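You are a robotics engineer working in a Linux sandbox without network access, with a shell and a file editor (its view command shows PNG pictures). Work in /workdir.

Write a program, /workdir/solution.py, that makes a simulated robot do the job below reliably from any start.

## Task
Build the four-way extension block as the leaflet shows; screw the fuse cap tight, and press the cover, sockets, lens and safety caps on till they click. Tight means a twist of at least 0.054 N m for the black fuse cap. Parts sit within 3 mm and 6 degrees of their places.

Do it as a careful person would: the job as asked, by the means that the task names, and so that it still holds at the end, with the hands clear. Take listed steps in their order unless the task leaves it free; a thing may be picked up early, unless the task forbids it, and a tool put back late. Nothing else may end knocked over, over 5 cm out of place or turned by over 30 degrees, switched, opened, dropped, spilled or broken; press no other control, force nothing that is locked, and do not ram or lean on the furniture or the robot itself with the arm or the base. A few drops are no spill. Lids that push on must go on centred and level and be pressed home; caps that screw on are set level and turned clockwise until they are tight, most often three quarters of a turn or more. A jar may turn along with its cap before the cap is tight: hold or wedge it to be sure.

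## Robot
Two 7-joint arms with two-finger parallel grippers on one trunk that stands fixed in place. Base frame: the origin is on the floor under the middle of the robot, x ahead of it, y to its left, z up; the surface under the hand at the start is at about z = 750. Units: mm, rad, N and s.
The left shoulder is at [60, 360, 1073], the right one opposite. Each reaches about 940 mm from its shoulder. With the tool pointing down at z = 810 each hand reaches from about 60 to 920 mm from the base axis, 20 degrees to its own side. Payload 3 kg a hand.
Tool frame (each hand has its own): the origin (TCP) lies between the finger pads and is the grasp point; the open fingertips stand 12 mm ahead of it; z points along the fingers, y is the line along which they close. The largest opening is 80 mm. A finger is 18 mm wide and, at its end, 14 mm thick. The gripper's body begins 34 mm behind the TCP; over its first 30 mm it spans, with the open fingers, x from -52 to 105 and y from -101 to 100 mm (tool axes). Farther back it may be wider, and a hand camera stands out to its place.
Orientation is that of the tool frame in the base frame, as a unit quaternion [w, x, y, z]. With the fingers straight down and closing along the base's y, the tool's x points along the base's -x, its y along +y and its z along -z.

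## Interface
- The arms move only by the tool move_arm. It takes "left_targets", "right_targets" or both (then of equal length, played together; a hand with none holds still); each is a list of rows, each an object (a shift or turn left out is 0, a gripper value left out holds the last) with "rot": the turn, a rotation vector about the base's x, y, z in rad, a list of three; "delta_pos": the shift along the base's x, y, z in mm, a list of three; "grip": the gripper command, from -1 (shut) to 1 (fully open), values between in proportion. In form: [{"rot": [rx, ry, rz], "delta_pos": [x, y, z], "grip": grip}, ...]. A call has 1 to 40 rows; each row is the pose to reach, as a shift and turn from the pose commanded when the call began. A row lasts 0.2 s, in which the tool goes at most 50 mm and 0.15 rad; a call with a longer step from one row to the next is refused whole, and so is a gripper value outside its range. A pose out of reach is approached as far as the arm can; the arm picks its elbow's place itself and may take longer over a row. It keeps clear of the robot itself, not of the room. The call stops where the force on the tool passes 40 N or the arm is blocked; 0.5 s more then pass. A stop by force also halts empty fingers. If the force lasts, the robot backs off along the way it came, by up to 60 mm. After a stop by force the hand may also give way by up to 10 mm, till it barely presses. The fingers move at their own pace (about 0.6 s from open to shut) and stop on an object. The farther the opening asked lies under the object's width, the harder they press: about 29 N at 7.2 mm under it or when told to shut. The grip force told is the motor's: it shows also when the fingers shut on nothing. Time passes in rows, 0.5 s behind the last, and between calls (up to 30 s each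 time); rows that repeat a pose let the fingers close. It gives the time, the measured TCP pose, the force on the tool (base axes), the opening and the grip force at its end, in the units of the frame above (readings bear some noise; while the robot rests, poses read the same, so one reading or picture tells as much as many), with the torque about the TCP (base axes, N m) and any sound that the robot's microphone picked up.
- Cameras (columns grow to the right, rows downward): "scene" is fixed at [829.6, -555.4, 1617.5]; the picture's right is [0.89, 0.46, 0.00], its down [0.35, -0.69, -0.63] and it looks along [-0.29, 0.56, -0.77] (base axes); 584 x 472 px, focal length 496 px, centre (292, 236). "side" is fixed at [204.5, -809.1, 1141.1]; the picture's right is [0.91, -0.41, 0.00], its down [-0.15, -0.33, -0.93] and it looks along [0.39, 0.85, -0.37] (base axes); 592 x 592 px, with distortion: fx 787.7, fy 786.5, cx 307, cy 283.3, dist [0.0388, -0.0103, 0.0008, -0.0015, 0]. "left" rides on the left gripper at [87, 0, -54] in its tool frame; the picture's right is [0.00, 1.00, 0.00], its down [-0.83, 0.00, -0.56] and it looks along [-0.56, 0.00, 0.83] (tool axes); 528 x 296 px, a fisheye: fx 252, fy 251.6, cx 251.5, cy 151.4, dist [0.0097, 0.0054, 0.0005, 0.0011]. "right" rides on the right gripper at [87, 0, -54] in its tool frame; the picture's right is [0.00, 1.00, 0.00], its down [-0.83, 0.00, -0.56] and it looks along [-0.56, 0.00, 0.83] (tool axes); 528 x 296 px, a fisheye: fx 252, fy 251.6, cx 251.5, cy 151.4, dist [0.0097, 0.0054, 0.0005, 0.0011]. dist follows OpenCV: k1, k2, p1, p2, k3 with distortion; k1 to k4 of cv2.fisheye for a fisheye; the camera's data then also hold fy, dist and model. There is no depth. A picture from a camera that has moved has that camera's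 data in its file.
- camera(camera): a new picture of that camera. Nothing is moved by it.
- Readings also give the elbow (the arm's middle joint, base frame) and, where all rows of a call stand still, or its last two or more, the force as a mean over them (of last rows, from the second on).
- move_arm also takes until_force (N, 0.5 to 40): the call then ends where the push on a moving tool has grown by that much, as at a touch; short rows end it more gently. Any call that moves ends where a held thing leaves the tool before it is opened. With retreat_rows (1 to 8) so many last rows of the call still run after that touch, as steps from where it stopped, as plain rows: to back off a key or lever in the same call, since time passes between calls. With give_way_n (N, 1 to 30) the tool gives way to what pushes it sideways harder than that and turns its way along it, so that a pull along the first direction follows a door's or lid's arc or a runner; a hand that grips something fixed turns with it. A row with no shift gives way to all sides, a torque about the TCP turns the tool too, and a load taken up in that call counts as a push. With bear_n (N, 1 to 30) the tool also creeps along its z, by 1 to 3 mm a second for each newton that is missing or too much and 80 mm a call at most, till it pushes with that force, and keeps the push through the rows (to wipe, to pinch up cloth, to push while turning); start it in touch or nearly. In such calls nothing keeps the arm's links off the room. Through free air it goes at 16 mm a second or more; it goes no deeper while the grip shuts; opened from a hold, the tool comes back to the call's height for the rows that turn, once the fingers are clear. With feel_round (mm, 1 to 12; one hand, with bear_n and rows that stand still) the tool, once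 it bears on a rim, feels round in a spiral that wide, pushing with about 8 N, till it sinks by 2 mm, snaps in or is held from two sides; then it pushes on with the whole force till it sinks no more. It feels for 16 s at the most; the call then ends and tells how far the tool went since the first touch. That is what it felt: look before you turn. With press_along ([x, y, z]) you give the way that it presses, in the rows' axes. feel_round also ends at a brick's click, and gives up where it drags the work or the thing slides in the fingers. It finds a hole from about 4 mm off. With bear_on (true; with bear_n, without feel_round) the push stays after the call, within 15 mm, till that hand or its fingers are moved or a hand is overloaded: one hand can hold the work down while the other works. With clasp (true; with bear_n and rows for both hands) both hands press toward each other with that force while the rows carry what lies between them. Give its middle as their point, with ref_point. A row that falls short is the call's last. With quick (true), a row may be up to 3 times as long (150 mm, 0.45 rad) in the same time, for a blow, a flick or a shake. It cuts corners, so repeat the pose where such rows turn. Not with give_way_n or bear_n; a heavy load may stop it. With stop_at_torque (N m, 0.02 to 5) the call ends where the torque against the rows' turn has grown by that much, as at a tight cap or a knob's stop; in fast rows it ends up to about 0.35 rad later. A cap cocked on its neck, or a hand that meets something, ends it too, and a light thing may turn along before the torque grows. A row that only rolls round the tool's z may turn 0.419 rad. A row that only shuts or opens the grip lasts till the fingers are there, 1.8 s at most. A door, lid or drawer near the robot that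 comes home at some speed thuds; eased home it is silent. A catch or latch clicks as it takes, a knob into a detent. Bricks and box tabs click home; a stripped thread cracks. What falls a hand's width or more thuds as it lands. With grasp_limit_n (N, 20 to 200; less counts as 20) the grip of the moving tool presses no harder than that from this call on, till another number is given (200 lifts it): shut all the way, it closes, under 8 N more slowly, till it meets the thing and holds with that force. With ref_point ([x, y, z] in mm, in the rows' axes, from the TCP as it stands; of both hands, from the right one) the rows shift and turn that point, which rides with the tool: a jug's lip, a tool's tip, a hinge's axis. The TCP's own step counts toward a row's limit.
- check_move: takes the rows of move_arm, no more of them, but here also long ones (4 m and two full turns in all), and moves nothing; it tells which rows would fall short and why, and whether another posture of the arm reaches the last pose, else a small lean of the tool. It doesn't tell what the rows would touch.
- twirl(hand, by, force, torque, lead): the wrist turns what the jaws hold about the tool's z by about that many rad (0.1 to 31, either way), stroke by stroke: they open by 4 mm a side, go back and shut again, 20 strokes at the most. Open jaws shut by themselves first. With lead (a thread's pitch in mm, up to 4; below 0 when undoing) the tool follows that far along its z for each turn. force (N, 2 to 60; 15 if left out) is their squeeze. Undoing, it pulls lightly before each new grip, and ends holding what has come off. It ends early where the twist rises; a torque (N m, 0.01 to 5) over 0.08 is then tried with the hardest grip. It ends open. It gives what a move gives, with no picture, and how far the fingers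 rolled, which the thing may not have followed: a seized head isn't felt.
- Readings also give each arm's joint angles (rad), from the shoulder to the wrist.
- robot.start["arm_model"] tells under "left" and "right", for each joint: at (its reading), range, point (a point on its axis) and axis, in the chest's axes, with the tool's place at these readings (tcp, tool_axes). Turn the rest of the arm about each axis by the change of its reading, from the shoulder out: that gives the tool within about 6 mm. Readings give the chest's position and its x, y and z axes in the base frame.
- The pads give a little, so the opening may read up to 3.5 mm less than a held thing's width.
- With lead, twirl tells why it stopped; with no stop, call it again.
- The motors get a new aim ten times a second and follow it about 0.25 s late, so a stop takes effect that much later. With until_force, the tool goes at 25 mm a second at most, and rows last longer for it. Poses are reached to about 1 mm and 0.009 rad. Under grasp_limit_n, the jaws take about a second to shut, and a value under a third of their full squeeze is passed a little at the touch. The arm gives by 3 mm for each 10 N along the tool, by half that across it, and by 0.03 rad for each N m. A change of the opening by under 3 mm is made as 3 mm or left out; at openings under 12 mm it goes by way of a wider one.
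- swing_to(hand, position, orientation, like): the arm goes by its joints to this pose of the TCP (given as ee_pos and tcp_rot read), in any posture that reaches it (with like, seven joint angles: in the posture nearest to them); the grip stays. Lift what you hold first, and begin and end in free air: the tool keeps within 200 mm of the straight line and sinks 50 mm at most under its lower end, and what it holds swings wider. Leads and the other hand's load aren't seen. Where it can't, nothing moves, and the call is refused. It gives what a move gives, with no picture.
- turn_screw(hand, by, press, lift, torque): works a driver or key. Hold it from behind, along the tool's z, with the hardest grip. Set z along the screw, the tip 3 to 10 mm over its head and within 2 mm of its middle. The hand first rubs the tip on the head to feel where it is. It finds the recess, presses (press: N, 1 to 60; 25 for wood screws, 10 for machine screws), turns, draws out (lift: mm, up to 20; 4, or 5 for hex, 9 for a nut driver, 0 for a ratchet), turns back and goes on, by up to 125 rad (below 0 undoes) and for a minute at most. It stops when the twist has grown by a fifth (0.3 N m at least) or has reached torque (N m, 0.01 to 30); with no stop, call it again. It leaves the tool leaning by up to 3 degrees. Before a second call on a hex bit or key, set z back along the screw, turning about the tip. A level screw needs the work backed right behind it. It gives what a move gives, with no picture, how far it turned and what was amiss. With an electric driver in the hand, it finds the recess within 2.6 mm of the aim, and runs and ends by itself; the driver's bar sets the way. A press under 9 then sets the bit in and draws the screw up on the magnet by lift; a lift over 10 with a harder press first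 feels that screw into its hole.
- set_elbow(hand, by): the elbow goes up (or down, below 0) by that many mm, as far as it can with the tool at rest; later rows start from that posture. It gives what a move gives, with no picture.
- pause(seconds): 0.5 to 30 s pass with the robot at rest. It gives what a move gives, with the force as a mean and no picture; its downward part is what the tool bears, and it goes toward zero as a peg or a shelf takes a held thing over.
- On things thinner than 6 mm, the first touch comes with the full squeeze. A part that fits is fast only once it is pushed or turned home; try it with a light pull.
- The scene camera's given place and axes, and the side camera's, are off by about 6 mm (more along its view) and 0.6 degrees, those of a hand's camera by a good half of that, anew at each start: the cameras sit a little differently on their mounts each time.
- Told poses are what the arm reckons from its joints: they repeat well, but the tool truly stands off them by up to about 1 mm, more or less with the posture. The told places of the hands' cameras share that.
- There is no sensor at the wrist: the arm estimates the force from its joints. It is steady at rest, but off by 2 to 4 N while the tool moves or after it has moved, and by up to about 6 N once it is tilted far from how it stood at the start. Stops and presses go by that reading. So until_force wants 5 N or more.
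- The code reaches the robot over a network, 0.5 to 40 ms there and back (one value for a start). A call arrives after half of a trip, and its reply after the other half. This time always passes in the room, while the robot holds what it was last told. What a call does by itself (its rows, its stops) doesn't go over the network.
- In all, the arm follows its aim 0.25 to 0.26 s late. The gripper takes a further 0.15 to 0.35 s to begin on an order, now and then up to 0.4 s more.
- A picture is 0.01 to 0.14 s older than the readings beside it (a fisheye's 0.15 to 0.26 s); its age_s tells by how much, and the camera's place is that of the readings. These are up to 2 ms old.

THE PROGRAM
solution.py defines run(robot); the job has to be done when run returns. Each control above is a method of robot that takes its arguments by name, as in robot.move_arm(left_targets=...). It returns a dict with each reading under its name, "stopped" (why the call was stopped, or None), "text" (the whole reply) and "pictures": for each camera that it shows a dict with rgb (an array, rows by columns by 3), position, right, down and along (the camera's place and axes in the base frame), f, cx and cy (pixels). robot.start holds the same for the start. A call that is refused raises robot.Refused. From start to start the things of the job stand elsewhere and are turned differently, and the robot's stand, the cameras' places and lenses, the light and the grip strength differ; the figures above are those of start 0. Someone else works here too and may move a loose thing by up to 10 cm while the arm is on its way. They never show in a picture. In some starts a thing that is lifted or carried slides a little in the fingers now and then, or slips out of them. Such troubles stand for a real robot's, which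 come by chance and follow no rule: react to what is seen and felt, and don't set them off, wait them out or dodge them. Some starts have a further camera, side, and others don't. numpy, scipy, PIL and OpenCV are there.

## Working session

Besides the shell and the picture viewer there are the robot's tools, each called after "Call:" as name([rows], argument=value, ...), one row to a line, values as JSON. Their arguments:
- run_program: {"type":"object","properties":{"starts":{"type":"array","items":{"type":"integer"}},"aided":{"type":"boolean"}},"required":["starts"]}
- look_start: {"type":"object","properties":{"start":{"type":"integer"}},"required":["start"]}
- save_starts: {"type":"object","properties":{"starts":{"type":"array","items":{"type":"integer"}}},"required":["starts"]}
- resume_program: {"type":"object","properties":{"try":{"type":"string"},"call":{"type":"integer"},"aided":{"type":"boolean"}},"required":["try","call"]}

Start 0 reads:
time_s: 0.0
left_ee_pos: [605.0, 303.9, 1017.1]
left_tcp_rot: [0.001, 0.0, 1.0, 0.0]
left_force: [0.0, 0.0, 0.0]
left_wrist_torque: [0.0, 0.0, 0.0]
left_opening: 80.0
left_grasp_force: 0.1
left_joint angles: [0.056, 0.058, 0.047, 2.143, -0.003, 0.939, 0.105]
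left_elbow: [159.9, 349.9, 1384.0]
right_ee_pos: [526.4, -94.7, 1007.1]
right_tcp_rot: [0.0, 0.0, 1.0, 0.0]
right_force: [0.0, 0.0, 0.0]
right_wrist_torque: [0.0, 0.0, 0.0]
right_opening: 80.0
right_grasp_force: 0.1
right_joint angles: [0.44, 0.04, 0.079, 2.192, -0.003, 0.908, 0.52]
right_elbow: [142.9, -313.9, 1384.9]
chest position: [0.1, -0.1, 1073.0]
chest axes: [[1.0, -0.0002, 0.0], [0.0002, 1.0, 0.0], [0.0, 0.0, 1.0]]
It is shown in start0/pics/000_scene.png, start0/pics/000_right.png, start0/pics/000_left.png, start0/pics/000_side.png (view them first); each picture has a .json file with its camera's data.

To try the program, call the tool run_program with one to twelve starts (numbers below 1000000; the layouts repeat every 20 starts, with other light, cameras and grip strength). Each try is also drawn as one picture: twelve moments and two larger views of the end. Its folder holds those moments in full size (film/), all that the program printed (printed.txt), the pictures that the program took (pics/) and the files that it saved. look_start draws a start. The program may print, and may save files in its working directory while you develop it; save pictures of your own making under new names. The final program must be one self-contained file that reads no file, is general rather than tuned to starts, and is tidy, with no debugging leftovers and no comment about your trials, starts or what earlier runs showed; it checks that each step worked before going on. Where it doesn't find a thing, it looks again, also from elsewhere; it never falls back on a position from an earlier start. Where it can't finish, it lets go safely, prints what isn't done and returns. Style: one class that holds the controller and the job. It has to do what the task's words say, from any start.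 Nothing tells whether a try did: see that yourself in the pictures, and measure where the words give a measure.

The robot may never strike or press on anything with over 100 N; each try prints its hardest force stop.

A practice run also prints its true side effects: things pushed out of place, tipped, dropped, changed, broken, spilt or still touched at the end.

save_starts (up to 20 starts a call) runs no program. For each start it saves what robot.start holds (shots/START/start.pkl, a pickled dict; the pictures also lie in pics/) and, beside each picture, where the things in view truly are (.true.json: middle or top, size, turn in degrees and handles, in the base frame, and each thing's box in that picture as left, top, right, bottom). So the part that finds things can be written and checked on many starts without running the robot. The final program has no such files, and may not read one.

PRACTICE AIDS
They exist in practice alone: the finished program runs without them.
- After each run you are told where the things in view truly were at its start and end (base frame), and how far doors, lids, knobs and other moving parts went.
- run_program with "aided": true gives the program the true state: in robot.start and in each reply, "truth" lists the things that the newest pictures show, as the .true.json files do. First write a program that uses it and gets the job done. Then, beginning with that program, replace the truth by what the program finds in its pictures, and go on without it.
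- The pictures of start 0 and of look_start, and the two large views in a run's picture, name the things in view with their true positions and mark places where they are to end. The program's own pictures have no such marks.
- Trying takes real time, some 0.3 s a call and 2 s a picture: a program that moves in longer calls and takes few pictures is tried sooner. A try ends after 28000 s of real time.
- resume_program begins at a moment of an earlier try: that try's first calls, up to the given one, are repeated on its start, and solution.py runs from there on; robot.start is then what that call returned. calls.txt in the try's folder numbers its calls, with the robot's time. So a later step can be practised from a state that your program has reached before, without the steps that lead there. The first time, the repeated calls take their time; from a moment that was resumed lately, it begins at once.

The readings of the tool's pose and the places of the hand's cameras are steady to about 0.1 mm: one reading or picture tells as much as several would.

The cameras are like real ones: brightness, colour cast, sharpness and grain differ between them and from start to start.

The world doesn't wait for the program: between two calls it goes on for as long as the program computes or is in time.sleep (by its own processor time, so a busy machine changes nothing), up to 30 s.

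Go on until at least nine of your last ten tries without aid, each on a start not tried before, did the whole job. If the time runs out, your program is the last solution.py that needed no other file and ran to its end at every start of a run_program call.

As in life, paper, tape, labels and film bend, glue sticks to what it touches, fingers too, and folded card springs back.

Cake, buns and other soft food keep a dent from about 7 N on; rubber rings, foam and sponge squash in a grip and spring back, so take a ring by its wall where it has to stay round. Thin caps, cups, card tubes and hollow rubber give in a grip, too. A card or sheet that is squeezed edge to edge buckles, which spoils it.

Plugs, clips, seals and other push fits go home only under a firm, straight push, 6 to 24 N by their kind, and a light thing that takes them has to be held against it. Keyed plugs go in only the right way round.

```bash
cd /workdir; ls -laR . | head -50; nproc; free -g; python3 -c "import cv2, numpy, scipy; print(cv2.__version__, numpy.__version__, scipy.__version__)"; cat start0/pics/*.json
```

```text
.:
total 16
drwxr-xr-x  4 agent agent 4096 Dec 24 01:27 .
drwxr-xr-x 22 root  root  4096 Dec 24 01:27 ..
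drwxr-xr-x  2 agent agent 4096 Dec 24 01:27 pics
drwxr-xr-x  3 agent agent 4096 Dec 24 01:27 start0

./pics:
total 8
drwxr-xr-x 2 agent agent 4096 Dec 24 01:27 .
drwxr-xr-x 4 agent agent 4096 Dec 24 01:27 ..

./start0:
total 12
drwxr-xr-x 3 agent agent 4096 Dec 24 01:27 .
drwxr-xr-x 4 agent agent 4096 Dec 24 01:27 ..
drwxr-xr-x 2 agent agent 4096 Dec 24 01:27 pics

./start0/pics:
total 1388
drwxr-xr-x 2 agent agent   4096 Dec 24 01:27 .
drwxr-xr-x 3 agent agent   4096 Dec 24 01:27 ..
-rw-r--r-- 1 agent agent    268 Jan  1  1970 000_left.json
-rw-r--r-- 1 agent agent 236061 Jan  1  1970 000_left.png
-rw-r--r-- 1 agent agent    267 Jan  1  1970 000_right.json
-rw-r--r-- 1 agent agent 222333 Jan  1  1970 000_right.png
-rw-r--r-- 1 agent agent    195 Jan  1  1970 000_scene.json
-rw-r--r-- 1 agent agent 412193 Jan  1  1970 000_scene.png
-rw-r--r-- 1 agent agent    276 Jan  1  1970 000_side.json
-rw-r--r-- 1 agent agent 518548 Jan  1  1970 000_side.png
2
               total        used        free      shared  buff/cache   available
Mem:               3           0           3           0           0           3
Swap:              0           0           0
4.12.0 2.3.5 1.16.1
{"position": [518.4, 304.2, 1069.9], "right": [0.0003, 1.0, 0.0013], "down": [0.8262, -0.0009, 0.5634], "along": [0.5634, 0.0008, -0.8262], "f": 252.0, "cx": 251.5, "cy": 151.4, "fy": 251.6, "dist": [0.0097, 0.0054, 0.0005, 0.0011], "model": "fisheye", "age_s": 0.174}{"position": [439.5, -95.1, 1060.7], "right": [0.0001, 1.0, 0.0011], "down": [0.8269, -0.0007, 0.5622], "along": [0.5623, 0.0008, -0.8269], "f": 252.0, "cx": 251.5, "cy": 151.4, "fy": 251.6, "dist": [0.0097, 0.0054, 0.0005, 0.0011], "model": "fisheye", "age_s": 0.25}{"position": [829.6, -555.4, 1617.5], "right": [0.8905, 0.455, 0.0], "down":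 [0.3522, -0.6893, -0.6331], "along": [-0.2881, 0.5637, -0.7741], "f": 496.1, "cx": 292.0, "cy": 236.0, "age_s": 0.037}{"position": [204.5, -809.1, 1141.1], "right": [0.9103, -0.4139, 0.0], "down": [-0.1513, -0.3328, -0.9308], "along": [0.3853, 0.8473, -0.3656], "f": 787.7, "cx": 307.0, "cy": 283.3, "fy": 786.5, "dist": [0.0388, -0.0103, 0.0008, -0.0015, 0], "model": "radial", "age_s": 0.084}
```

View /workdir/start0/pics/000_scene.png

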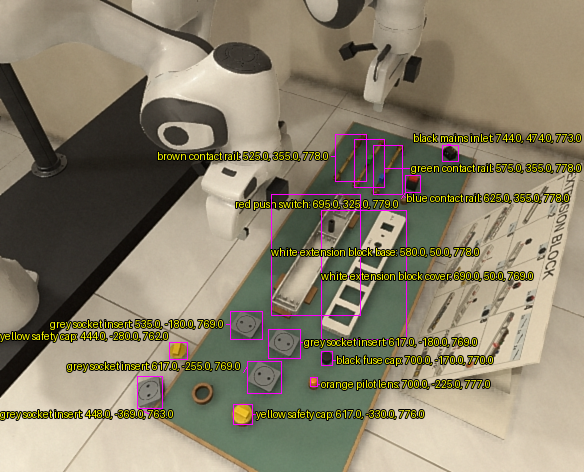

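View /workdir/start0/pics/000_right.png

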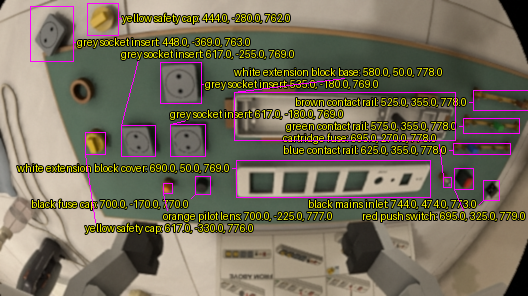

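View /workdir/start0/pics/000_left.png

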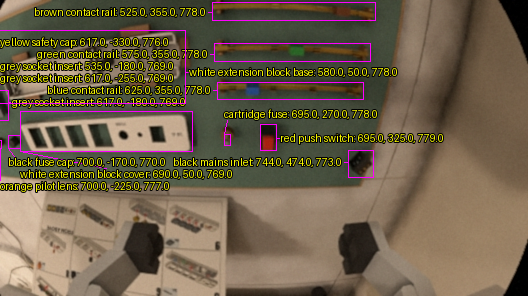

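View /workdir/start0/pics/000_side.png

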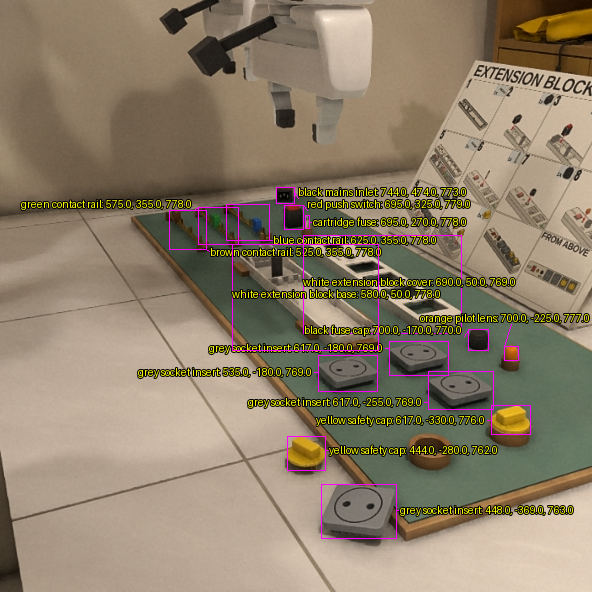

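Call:
save_starts(starts=[0,1,2,3,4,5,6,7,8,9,10,11,12,13,14,15,16,17,18,19])

```text
shots/0: start.pkl, pics/000_scene.true.json, pics/000_right.true.json, pics/000_left.true.json, pics/000_side.true.json
shots/1: start.pkl, pics/000_scene.true.json, pics/000_right.true.json, pics/000_left.true.json, pics/000_side.true.json
shots/2: start.pkl, pics/000_scene.true.json, pics/000_right.true.json, pics/000_left.true.json, pics/000_side.true.json
shots/3: start.pkl, pics/000_scene.true.json, pics/000_right.true.json, pics/000_left.true.json, pics/000_side.true.json
shots/4: start.pkl, pics/000_scene.true.json, pics/000_right.true.json, pics/000_left.true.json, pics/000_side.true.json
shots/5: start.pkl, pics/000_scene.true.json, pics/000_right.true.json, pics/000_left.true.json, pics/000_side.true.json
shots/6: start.pkl, pics/000_scene.true.json, pics/000_right.true.json, pics/000_left.true.json, pics/000_side.true.json
shots/7: start.pkl, pics/000_scene.true.json, pics/000_right.true.json, pics/000_left.true.json, pics/000_side.true.json
shots/8: start.pkl, pics/000_scene.true.json, pics/000_right.true.json, pics/000_left.true.json, pics/000_side.true.json
shots/9: start.pkl, pics/000_scene.true.json, pics/000_right.true.json, pics/000_left.true.json, pics/000_side.true.json
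shots/10: start.pkl, pics/000_scene.true.json, pics/000_right.true.json, pics/000_left.true.json, pics/000_side.true.json
shots/11: start.pkl, pics/000_scene.true.json, pics/000_right.true.json, pics/000_left.true.json, pics/000_side.true.json
shots/12: start.pkl, pics/000_scene.true.json, pics/000_right.true.json, pics/000_left.true.json, pics/000_side.true.json
shots/13: start.pkl, pics/000_scene.true.json, pics/000_right.true.json, pics/000_left.true.json, pics/000_side.true.json
shots/14: start.pkl, pics/000_scene.true.json, pics/000_right.true.json, pics/000_left.true.json, pics/000_side.true.json
shots/15: start.pkl, pics/000_scene.true.json, pics/000_right.true.json, pics/000_left.true.json, pics/000_side.true.json
shots/16: start.pkl, pics/000_scene.true.json, pics/000_right.true.json, pics/000_left.true.json, pics/000_side.true.json
shots/17: start.pkl, pics/000_scene.true.json, pics/000_right.true.json, pics/000_left.true.json, pics/000_side.true.json
shots/18: start.pkl, pics/000_scene.true.json, pics/000_right.true.json, pics/000_left.true.json, pics/000_side.true.json
shots/19: start.pkl, pics/000_scene.true.json, pics/000_right.true.json, pics/000_left.true.json, pics/000_side.true.json
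```

```bash
cd /workdir; ls -R shots/0; cat shots/0/pics/000_scene.true.json; echo; python3 -c "
import pickle
d=pickle.load(open('shots/0/start.pkl','rb'))
for k,v in d.items():
    if k!='pictures': print(k,v)
for k,v in d['pictures'].items(): print(k,{a:(b if a!='rgb' else b.shape) for a,b in v.items()})
"
```

```text
shots/0:
pics
start.pkl

shots/0/pics:
000_left.json
000_left.png
000_left.true.json
000_right.json
000_right.png
000_right.true.json
000_scene.json
000_scene.png
000_scene.true.json
000_side.json
000_side.png
000_side.true.json
{"time_s": 0.0, "things": [{"name": "black mains inlet", "centre": [744.0, 474.0, 773.0], "size": [20.0, 28.0, 23.0], "yaw": 57.0, "tilt": 0, "foot_top_z": [762.0, 785.0], "box": [442, 145, 458, 161]}, {"name": "brown contact rail", "centre": [525.0, 355.0, 778.0], "size": [190.0, 10.0, 20.0], "yaw": -90.0, "tilt": 0, "foot_top_z": [768.0, 788.0], "box": [335, 134, 366, 181]}, {"name": "green contact rail", "centre": [575.0, 355.0, 778.0], "size": [190.0, 10.0, 20.0], "yaw": -90.0, "tilt": 0, "foot_top_z": [768.0, 788.0], "box": [354, 139, 384, 187]}, {"name": "blue contact rail", "centre": [625.0, 355.0, 778.0], "size": [190.0, 10.0, 20.0], "yaw": -90.0, "tilt": 0, "foot_top_z": [768.0, 788.0], "box": [373, 145, 402, 194]}, {"name": "red push switch", "centre": [695.0, 325.0, 779.0], "size": [20.0, 26.0, 34.0], "yaw": -90.0, "tilt": 0, "foot_top_z": [762.0, 796.0], "box": [405, 175, 420, 192]}, {"name": "cartridge fuse", "centre": [695.0, 270.0, 778.0], "size": [6.0, 6.0, 32.0], "yaw": -90.0, "tilt": 0, "foot_top_z": [762.0, 794.0]}, {"name": "white extension block cover", "centre": [690.0, 50.0, 769.0], "size": [330.0, 58.0, 15.0], "yaw": -90.0, "tilt": 0, "foot_top_z": [762.0, 777.0], "box": [321, 210, 406, 339]}, {"name": "black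 fuse cap", "centre": [700.0, -170.0, 770.0], "size": [21.0, 21.0, 17.0], "yaw": -90.0, "tilt": 0, "foot_top_z": [762.0, 779.0], "box": [321, 351, 332, 365]}, {"name": "orange pilot lens", "centre": [700.0, -225.0, 777.0], "size": [13.0, 13.0, 18.0], "yaw": -90.0, "tilt": 0, "foot_top_z": [768.0, 786.0], "box": [310, 377, 317, 386]}, {"name": "grey socket insert", "centre": [535.0, -180.0, 769.0], "size": [42.0, 48.0, 14.0], "yaw": -90.0, "tilt": 0, "foot_top_z": [762.0, 776.0], "box": [230, 311, 262, 339]}, {"name": "grey socket insert", "centre": [448.0, -369.0, 763.0], "size": [42.0, 48.0, 14.0], "yaw": 45.0, "tilt": 13, "foot_top_z": [748.0, 777.0], "box": [137, 376, 162, 408]}, {"name": "grey socket insert", "centre": [617.0, -180.0, 769.0], "size": [42.0, 48.0, 14.0], "yaw": -90.0, "tilt": 0, "foot_top_z": [762.0, 776.0], "box": [268, 329, 300, 358]}, {"name": "grey socket insert", "centre": [617.0, -255.0, 769.0], "size": [42.0, 48.0, 14.0], "yaw": -90.0, "tilt": 0, "foot_top_z": [762.0, 776.0], "box": [247, 361, 281, 393]}, {"name": "yellow safety cap", "centre": [444.0, -280.0, 762.0], "size": [33.0, 33.0, 23.0], "yaw": -159.0, "tilt": 0, "foot_top_z": [750.0, 773.0], "box": [169, 342, 187, 359]}, {"name": "yellow safety cap", "centre": [617.0, -330.0, 776.0], "size": [33.0, 33.0, 23.0], "yaw": -90.0, "tilt": 0, "foot_top_z": [765.0, 788.0], "box": [233, 404, 252, 424]}, {"name": "white extension block base", "centre": [580.0, 50.0, 778.0], "size": [330.0, 58.0, 33.0], "yaw": -90.0, "tilt": 0, "foot_top_z": [762.0, 795.0], "box": [271, 194, 360, 315]}]}
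stopped None
text time_s: 0.0
left_ee_pos: [605.0, 303.9, 1017.1]
left_tcp_rot: [0.001, 0.0, 1.0, 0.0]
left_force: [0.0, 0.0, 0.0]
left_wrist_torque: [0.0, 0.0, 0.0]
left_opening: 80.0
left_grasp_force: 0.1
left_joint angles: [0.056, 0.058, 0.047, 2.143, -0.003, 0.939, 0.105]
left_elbow: [159.9, 349.9, 1384.0]
right_ee_pos: [526.4, -94.7, 1007.1]
right_tcp_rot: [0.0, 0.0, 1.0, 0.0]
right_force: [0.0, 0.0, 0.0]
right_wrist_torque: [0.0, 0.0, 0.0]
right_opening: 80.0
right_grasp_force: 0.1
right_joint angles: [0.44, 0.04, 0.079, 2.192, -0.003, 0.908, 0.52]
right_elbow: [142.9, -313.9, 1384.9]
chest position: [0.1, -0.1, 1073.0]
chest axes: [[1.0, -0.0002, 0.0], [0.0002, 1.0, 0.0], [0.0, 0.0, 1.0]]
time_s 0.0
left_ee_pos [605.0, 303.9, 1017.1]
left_tcp_rot [0.001, 0.0, 1.0, 0.0]
left_force [0.0, 0.0, 0.0]
left_wrist_torque [0.0, 0.0, 0.0]
left_opening 80.0
left_grasp_force 0.1
left_joint angles [0.056, 0.058, 0.047, 2.143, -0.003, 0.939, 0.105]
left_elbow [159.9, 349.9, 1384.0]
right_ee_pos [526.4, -94.7, 1007.1]
right_tcp_rot [0.0, 0.0, 1.0, 0.0]
right_force [0.0, 0.0, 0.0]
right_wrist_torque [0.0, 0.0, 0.0]
right_opening 80.0
right_grasp_force 0.1
right_joint angles [0.44, 0.04, 0.079, 2.192, -0.003, 0.908, 0.52]
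right_elbow [142.9, -313.9, 1384.9]
chest position [0.1, -0.1, 1073.0]
chest axes [[1.0, -0.0002, 0.0], [0.0002, 1.0, 0.0], [0.0, 0.0, 1.0]]
arm_model {'left': {'at': [0.05655, 0.05794, 0.0466, 2.14361, -0.00419, 0.93881, 0.10524], 'range': [[-2.86234, 2.86234], [-1.72788, 1.72788], [-2.86234, 2.86234], [0.10472, 3.03687], [-2.86234, 2.86234], [-0.57596, 3.12414], [-3.64774, 2.07694]], 'point': [[60.0, 360.0, 0.0], [60.0, 360.0, 0.0], [78.3, 359.0, 315.5], [160.2, 350.5, 310.7], [517.0, 313.1, 150.9], [517.0, 313.1, 150.9], [604.7, 303.9, 44.0]], 'axis': [[0.0, 0.0, -1.0], [0.0566, 0.9984, 0.0], [-0.0578, 0.0033, -0.9983], [0.103, 0.9947, -0.0027], [-0.8032, 0.0848, 0.5896], [0.1055, 0.9944, 0.0007], [-0.0015, -0.0006, 1.0]], 'slides': [False, False, False, False, False, False, False], 'tcp': [604.9, 303.9, -56.0], 'tool_axes': [[-1.0, 0.0004, -0.0015], [0.0004, 1.0, 0.0006], [0.0015, 0.0006, -1.0]]}, 'right': {'at': [0.43982, 0.04084, 0.07819, 2.19266, -0.00384, 0.90809, 0.52063], 'range': [[-2.86234, 2.86234], [-1.72788, 1.72788], [-2.86234, 2.86234], [0.10472, 3.03687], [-2.86234, 2.86234], [-0.57596, 3.12414], [-3.64774, 2.07694]], 'point': [[60.0, -360.0, 0.0], [60.0, -360.0, 0.0], [71.7, -354.5, 315.7], [143.3, -313.7, 312.4], [450.1, -138.2, 141.2], [450.1, -138.2, 141.2], [526.5, -94.4, 34.2]], 'axis': [[0.0, 0.0, 1.0], [-0.4258, 0.9048, 0.0], [0.0369, 0.0174, 0.9992], [-0.4951, 0.8688, 0.0032], [0.684, 0.3921, -0.6151], [-0.4972, 0.8676, 0.0002], [0.0, 0.0002, -1.0]], 'slides': [False, False, False, False, False, False, False], 'tcp': [526.5, -94.4, -65.8], 'tool_axes': [[-1.0, 0.0003, 0.0], [0.0003, 1.0, 0.0002], [0.0, 0.0002, -1.0]]}}
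scene {'position': array([ 829.6, -555.4, 1617.5]), 'right': array([0.8905, 0.455 , 0.    ]), 'down': array([ 0.3522, -0.6893, -0.6331]), 'along': array([-0.2881,  0.5637, -0.7741]), 'f': 496.1, 'cx': 292.0, 'cy': 236.0, 'age_s': 0.037, 'rgb': (472, 584, 3)}
right {'position': array([ 439.5,  -95.1, 1060.7]), 'right': array([1.0e-04, 1.0e+00, 1.1e-03]), 'down': array([ 8.269e-01, -7.000e-04,  5.622e-01]), 'along': array([ 5.623e-01,  8.000e-04, -8.269e-01]), 'f': 252.0, 'cx': 251.5, 'cy': 151.4, 'fy': 251.6, 'dist': array([0.0097, 0.0054, 0.0005, 0.0011]), 'model': 'fisheye', 'age_s': 0.25, 'rgb': (296, 528, 3)}
left {'position': array([ 518.4,  304.2, 1069.9]), 'right': array([3.0e-04, 1.0e+00, 1.3e-03]), 'down': array([ 0.8262, -0.0009,  0.5634]), 'along': array([ 5.634e-01,  8.000e-04, -8.262e-01]), 'f': 252.0, 'cx': 251.5, 'cy': 151.4, 'fy': 251.6, 'dist': array([0.0097, 0.0054, 0.0005, 0.0011]), 'model': 'fisheye', 'age_s': 0.174, 'rgb': (296, 528, 3)}
side {'position': array([ 204.5, -809.1, 1141.1]), 'right': array([ 0.9103, -0.4139,  0.    ]), 'down': array([-0.1513, -0.3328, -0.9308]), 'along': array([ 0.3853,  0.8473, -0.3656]), 'f': 787.7, 'cx': 307.0, 'cy': 283.3, 'fy': 786.5, 'dist': array([ 0.0388, -0.0103,  0.0008, -0.0015,  0.    ]), 'model': 'radial', 'age_s': 0.084, 'rgb': (592, 592, 3)}
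```

```bash
cd /workdir; mkdir -p dev tmp; cat > dev/summ.py <<'E'
import json,glob,pickle,numpy as np
for s in range(20):
    th={}
    for f in glob.glob(f'shots/{s}/pics/*.true.json'):
        for t in json.load(open(f))['things']:
            th[(t['name'],tuple(t['centre']))]=t
    d=pickle.load(open(f'shots/{s}/start.pkl','rb'))
    print('==',s,list(d['pictures']),d['left_ee_pos'],d['right_ee_pos'],d['chest position'],d['pictures']['scene']['position'],d['pictures']['scene']['f'],d['pictures']['scene']['rgb'].shape, d['pictures']['left']['f'],d['pictures']['left']['rgb'].shape)
    for k in sorted(th):
        t=th[k];print('  ',t['name'],t['centre'],t['size'],t['yaw'],t['tilt'],t['foot_top_z'],{a:b for a,b in t.items() if a not in('name','centre','size','yaw','tilt','foot_top_z','box')})
E
python3 dev/summ.py > tmp/summ.txt; grep == tmp/summ.txt; sed -n 18,103p tmp/summ.txt
```

```text
== 0 ['scene', 'right', 'left', 'side'] [605.0, 303.9, 1017.1] [526.4, -94.7, 1007.1] [0.1, -0.1, 1073.0] [ 829.6 -555.4 1617.5] 496.1 (472, 584, 3) 252.0 (296, 528, 3)
== 1 ['scene', 'right', 'left', 'side'] [499.5, 309.2, 1058.7] [631.4, -153.7, 1054.2] [-0.0, 0.0, 1072.9] [1451.3 -219.4 1785.8] 648.4 (472, 584, 3) 252.0 (296, 528, 3)
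== 2 ['scene', 'right', 'left', 'side'] [570.5, 232.7, 1009.0] [635.3, -238.0, 1054.1] [-0.1, 0.0, 1073.1] [ 901.3 -584.7 1531.6] 513.2 (472, 584, 3) 252.0 (296, 528, 3)
== 3 ['scene', 'right', 'left', 'side'] [555.9, 201.3, 1048.2] [595.8, -187.0, 1072.6] [-0.0, -0.2, 1073.0] [1231.6 -408.2 1521.6] 477.4 (472, 584, 3) 252.0 (296, 528, 3)
== 4 ['scene', 'right', 'left', 'side'] [607.6, 334.4, 1018.6] [515.9, -168.4, 1094.4] [-0.1, -0.1, 1073.0] [1191.3  379.9 1502.8] 528.5 (472, 584, 3) 252.0 (296, 528, 3)
== 5 ['scene', 'right', 'left', 'side'] [479.9, 284.7, 1092.6] [505.0, -233.9, 1048.2] [0.0, -0.0, 1073.1] [  159.1 -1013.4  1529.4] 648.4 (472, 584, 3) 252.0 (296, 528, 3)
== 6 ['scene', 'right', 'left', 'side'] [571.2, 326.0, 1016.8] [590.0, -254.2, 1036.3] [0.1, 0.2, 1073.1] [   38.  -1354.9  1771.9] 648.4 (472, 584, 3) 252.0 (296, 528, 3)
== 7 ['scene', 'right', 'left', 'side'] [631.8, 271.7, 1018.5] [504.0, -174.2, 1028.0] [0.1, 0.1, 1073.0] [  273.4 -1057.4  1615.9] 648.4 (472, 584, 3) 252.0 (296, 528, 3)
== 8 ['scene', 'right', 'left', 'side'] [483.2, 387.8, 1036.6] [429.1, -561.3, 1083.3] [-0.1, 0.2, 1073.1] [ 239.4 -590.9 1731.7] 648.4 (472, 584, 3) 252.0 (296, 528, 3)
== 1 ['scene', 'right', 'left', 'side'] [499.5, 309.2, 1058.7] [631.4, -153.7, 1054.2] [-0.0, 0.0, 1072.9] [1451.3 -219.4 1785.8] 648.4 (472, 584, 3) 252.0 (296, 528, 3)
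   black fuse cap [750.0, -120.0, 770.0] [21.0, 21.0, 17.0] -90.0 0 [762.0, 779.0] {}
   black mains inlet [677.0, 530.0, 773.0] [20.0, 28.0, 23.0] 80.0 0 [762.0, 785.0] {}
   blue contact rail [675.0, 405.0, 778.0] [190.0, 10.0, 20.0] -90.0 0 [768.0, 788.0] {}
   brown contact rail [575.0, 405.0, 778.0] [190.0, 10.0, 20.0] -90.0 0 [768.0, 788.0] {}
   cartridge fuse [745.0, 320.0, 778.0] [6.0, 6.0, 32.0] -90.0 0 [762.0, 794.0] {}
   green contact rail [625.0, 405.0, 778.0] [190.0, 10.0, 20.0] -90.0 0 [768.0, 788.0] {}
   grey socket insert [476.0, -202.0, 757.0] [42.0, 48.0, 14.0] 4.0 0 [750.0, 764.0] {}
   grey socket insert [493.0, -279.0, 759.0] [42.0, 48.0, 14.0] 127.0 4 [750.0, 768.0] {}
   grey socket insert [667.0, -205.0, 769.0] [42.0, 48.0, 14.0] -90.0 0 [762.0, 776.0] {}
   grey socket insert [667.0, -130.0, 769.0] [42.0, 48.0, 14.0] -90.0 0 [762.0, 776.0] {}
   orange pilot lens [750.0, -175.0, 777.0] [13.0, 13.0, 18.0] -90.0 0 [768.0, 786.0] {}
   red push switch [751.0, 533.0, 779.0] [20.0, 26.0, 34.0] 152.0 0 [762.0, 796.0] {}
   white extension block base [630.0, 100.0, 778.0] [330.0, 58.0, 33.0] -90.0 0 [762.0, 795.0] {}
   white extension block cover [740.0, 100.0, 769.0] [330.0, 58.0, 15.0] -90.0 0 [762.0, 777.0] {}
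   yellow safety cap [585.0, -280.0, 776.0] [33.0, 33.0, 23.0] -90.0 0 [765.0, 788.0] {}
   yellow safety cap [667.0, -280.0, 776.0] [33.0, 33.0, 23.0] -90.0 0 [765.0, 788.0] {}
== 2 ['scene', 'right', 'left', 'side'] [570.5, 232.7, 1009.0] [635.3, -238.0, 1054.1] [-0.1, 0.0, 1073.1] [ 901.3 -584.7 1531.6] 513.2 (472, 584, 3) 252.0 (296, 528, 3)
   black fuse cap [700.0, -220.0, 770.0] [21.0, 21.0, 17.0] -90.0 0 [762.0, 779.0] {}
   black mains inlet [695.0, 340.0, 773.0] [20.0, 28.0, 23.0] -90.0 0 [762.0, 785.0] {}
   blue contact rail [625.0, 305.0, 778.0] [190.0, 10.0, 20.0] -90.0 0 [768.0, 788.0] {}
   brown contact rail [525.0, 305.0, 778.0] [190.0, 10.0, 20.0] -90.0 0 [768.0, 788.0] {}
   cartridge fuse [695.0, 220.0, 778.0] [6.0, 6.0, 32.0] -90.0 0 [762.0, 794.0] {}
   green contact rail [575.0, 305.0, 778.0] [190.0, 10.0, 20.0] -90.0 0 [768.0, 788.0] {}
   grey socket insert [437.0, -315.0, 757.0] [42.0, 48.0, 14.0] -107.0 0 [750.0, 764.0] {}
   grey socket insert [535.0, -230.0, 769.0] [42.0, 48.0, 14.0] -90.0 0 [762.0, 776.0] {}
   grey socket insert [617.0, -305.0, 769.0] [42.0, 48.0, 14.0] -90.0 0 [762.0, 776.0] {}
   grey socket insert [617.0, -230.0, 769.0] [42.0, 48.0, 14.0] -90.0 0 [762.0, 776.0] {}
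   orange pilot lens [700.0, -275.0, 777.0] [13.0, 13.0, 18.0] -90.0 0 [768.0, 786.0] {}
   red push switch [735.0, 427.0, 779.0] [20.0, 26.0, 34.0] 12.0 0 [762.0, 796.0] {}
   white extension block base [580.0, 0.0, 778.0] [330.0, 58.0, 33.0] -90.0 0 [762.0, 795.0] {}
   white extension block cover [690.0, 0.0, 769.0] [330.0, 58.0, 15.0] -90.0 0 [762.0, 777.0] {}
   yellow safety cap [535.0, -380.0, 776.0] [33.0, 33.0, 23.0] -90.0 0 [765.0, 788.0] {}
   yellow safety cap [617.0, -380.0, 776.0] [33.0, 33.0, 23.0] -90.0 0 [765.0, 788.0] {}
== 3 ['scene', 'right', 'left', 'side'] [555.9, 201.3, 1048.2] [595.8, -187.0, 1072.6] [-0.0, -0.2, 1073.0] [1231.6 -408.2 1521.6] 477.4 (472, 584, 3) 252.0 (296, 528, 3)
   black fuse cap [850.0, -220.0, 770.0] [21.0, 21.0, 17.0] -90.0 0 [762.0, 779.0] {}
   black mains inlet [853.0, 429.0, 773.0] [20.0, 28.0, 23.0] 9.0 0 [762.0, 785.0] {}
   blue contact rail [775.0, 305.0, 778.0] [190.0, 10.0, 20.0] -90.0 0 [768.0, 788.0] {}
   brown contact rail [675.0, 305.0, 778.0] [190.0, 10.0, 20.0] -90.0 0 [768.0, 788.0] {}
   cartridge fuse [845.0, 220.0, 778.0] [6.0, 6.0, 32.0] -90.0 0 [762.0, 794.0] {}
   green contact rail [725.0, 305.0, 778.0] [190.0, 10.0, 20.0] -90.0 0 [768.0, 788.0] {}
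   grey socket insert [583.0, -298.0, 757.0] [42.0, 48.0, 14.0] -117.0 0 [750.0, 764.0] {}
   grey socket insert [685.0, -305.0, 769.0] [42.0, 48.0, 14.0] -90.0 0 [762.0, 776.0] {}
   grey socket insert [767.0, -305.0, 769.0] [42.0, 48.0, 14.0] -90.0 0 [762.0, 776.0] {}
   grey socket insert [767.0, -230.0, 769.0] [42.0, 48.0, 14.0] -90.0 0 [762.0, 776.0] {}
   orange pilot lens [850.0, -275.0, 777.0] [13.0, 13.0, 18.0] -90.0 0 [768.0, 786.0] {}
   red push switch [782.0, 431.0, 779.0] [20.0, 26.0, 34.0] -20.0 0 [762.0, 796.0] {}
   white extension block base [730.0, 0.0, 778.0] [330.0, 58.0, 33.0] -90.0 0 [762.0, 795.0] {}
   white extension block cover [840.0, 0.0, 769.0] [330.0, 58.0, 15.0] -90.0 0 [762.0, 777.0] {}
   yellow safety cap [588.0, -176.0, 762.0] [33.0, 33.0, 23.0] 18.0 0 [750.0, 773.0] {}
   yellow safety cap [767.0, -380.0, 776.0] [33.0, 33.0, 23.0] -90.0 0 [765.0, 788.0] {}
== 4 ['scene', 'right', 'left', 'side'] [607.6, 334.4, 1018.6] [515.9, -168.4, 1094.4] [-0.1, -0.1, 1073.0] [1191.3  379.9 1502.8] 528.5 (472, 584, 3) 252.0 (296, 528, 3)
   black fuse cap [700.0, -170.0, 770.0] [21.0, 21.0, 17.0] -90.0 0 [762.0, 779.0] {}
   black mains inlet [754.0, 469.0, 773.0] [20.0, 28.0, 23.0] -111.0 0 [762.0, 785.0] {}
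   blue contact rail [625.0, 355.0, 778.0] [190.0, 10.0, 20.0] -90.0 0 [768.0, 788.0] {}
   brown contact rail [525.0, 355.0, 778.0] [190.0, 10.0, 20.0] -90.0 0 [768.0, 788.0] {}
   cartridge fuse [695.0, 270.0, 778.0] [6.0, 6.0, 32.0] -90.0 0 [762.0, 794.0] {}
   green contact rail [575.0, 355.0, 778.0] [190.0, 10.0, 20.0] -90.0 0 [768.0, 788.0] {}
   grey socket insert [436.0, -308.0, 757.0] [42.0, 48.0, 14.0] -150.0 0 [750.0, 764.0] {}
   grey socket insert [449.0, -205.0, 762.0] [42.0, 48.0, 14.0] -15.0 17 [749.0, 776.0] {}
   grey socket insert [617.0, -255.0, 769.0] [42.0, 48.0, 14.0] -90.0 0 [762.0, 776.0] {}
   grey socket insert [617.0, -180.0, 769.0] [42.0, 48.0, 14.0] -90.0 0 [762.0, 776.0] {}
   orange pilot lens [700.0, -225.0, 777.0] [13.0, 13.0, 18.0] -90.0 0 [768.0, 786.0] {}
   red push switch [670.0, 490.0, 779.0] [20.0, 26.0, 34.0] 92.0 0 [762.0, 796.0] {}
   white extension block base [580.0, 50.0, 778.0] [330.0, 58.0, 33.0] -90.0 0 [762.0, 795.0] {}
   white extension block cover [690.0, 50.0, 769.0] [330.0, 58.0, 15.0] -90.0 0 [762.0, 777.0] {}
   yellow safety cap [535.0, -330.0, 776.0] [33.0, 33.0, 23.0] -90.0 0 [765.0, 788.0] {}
   yellow safety cap [617.0, -330.0, 776.0] [33.0, 33.0, 23.0] -90.0 0 [765.0, 788.0] {}
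== 5 ['scene', 'right', 'left', 'side'] [479.9, 284.7, 1092.6] [505.0, -233.9, 1048.2] [0.0, -0.0, 1073.1] [  159.1 -1013.4  1529.4] 648.4 (472, 584, 3) 252.0 (296, 528, 3)
   black fuse cap [700.0, -220.0, 770.0] [21.0, 21.0, 17.0] -90.0 0 [762.0, 779.0] {}
   black mains inlet [588.0, 420.0, 773.0] [20.0, 28.0, 23.0] 128.0 0 [762.0, 785.0] {}
   blue contact rail [625.0, 305.0, 778.0] [190.0, 10.0, 20.0] -90.0 0 [768.0, 788.0] {}
   brown contact rail [525.0, 305.0, 778.0] [190.0, 10.0, 20.0] -90.0 0 [768.0, 788.0] {}
   cartridge fuse [695.0, 220.0, 778.0] [6.0, 6.0, 32.0] -90.0 0 [762.0, 794.0] {}
   green contact rail [458.0, 56.0, 760.0] [190.0, 10.0, 20.0] 95.0 0 [750.0, 770.0] {}
   grey socket insert [446.0, -285.0, 759.0] [42.0, 48.0, 14.0] -81.0 4 [750.0, 768.0] {}
   grey socket insert [535.0, -230.0, 769.0] [42.0, 48.0, 14.0] -90.0 0 [762.0, 776.0] {}
   grey socket insert [617.0, -305.0, 769.0] [42.0, 48.0, 14.0] -90.0 0 [762.0, 776.0] {}
   grey socket insert [617.0, -230.0, 769.0] [42.0, 48.0, 14.0] -90.0 0 [762.0, 776.0] {}
   orange pilot lens [700.0, -275.0, 777.0] [13.0, 13.0, 18.0] -90.0 0 [768.0, 786.0] {}
   red push switch [695.0, 275.0, 779.0] [20.0, 26.0, 34.0] -90.0 0 [762.0, 796.0] {}
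   white extension block base [580.0, 0.0, 778.0] [330.0, 58.0, 33.0] -90.0 0 [762.0, 795.0] {}
   white extension block cover [690.0, 0.0, 769.0] [330.0, 58.0, 15.0] -90.0 0 [762.0, 777.0] {}
   yellow safety cap [443.0, -338.0, 762.0] [33.0, 33.0, 23.0] -95.0 0 [750.0, 773.0] {}
   yellow safety cap [617.0, -380.0, 776.0] [33.0, 33.0, 23.0] -90.0 0 [765.0, 788.0] {}
== 6 ['scene', 'right', 'left', 'side'] [571.2, 326.0, 1016.8] [590.0, -254.2, 1036.3] [0.1, 0.2, 1073.1] [   38.  -1354.9  1771.9] 648.4 (472, 584, 3) 252.0 (296, 528, 3)Traceback (most recent call last):
  File "/workdir/dev/summ.py", line 10, in <module>
    t=th[k];print('  ',t['name'],t['centre'],t['size'],t['yaw'],t['tilt'],t['foot_top_z'],{a:b for a,b in t.items() if a not in('name','centre','size','yaw','tilt','foot_top_z','box')})
                                             ~^^^^^^^^
KeyError: 'size'
```

```bash
cd /workdir; cat > dev/mont.py <<'E'
import sys,cv2,numpy as np
def mont(files,out,cols,scale=1.0):
    ims=[cv2.imread(f) if isinstance(f,str) else f for f in files]
    ims=[cv2.resize(i,None,fx=scale,fy=scale,interpolation=cv2.INTER_CUBIC if scale>1 else cv2.INTER_AREA) for i in ims]
    h=max(i.shape[0] for i in ims);w=max(i.shape[1] for i in ims)
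    rows=(len(ims)+cols-1)//cols
    M=np.zeros((rows*h,cols*w,3),np.uint8)
    for k,i in enumerate(ims):
        M[k//cols*h:k//cols*h+i.shape[0],k%cols*w:k%cols*w+i.shape[1]]=i
    cv2.imwrite(out,M)
if __name__=='__main__':
    mont(sys.argv[4:],sys.argv[1],int(sys.argv[2]),float(sys.argv[3]))
E
python3 dev/mont.py tmp/m.png 3 1 shots/{0,1,2,3,4,5}/pics/000_scene.png; python3 dev/mont.py tmp/m2.png 3 1 shots/{0,1,2,3,4,5}/pics/000_side.png
```

```text
(no output)
```

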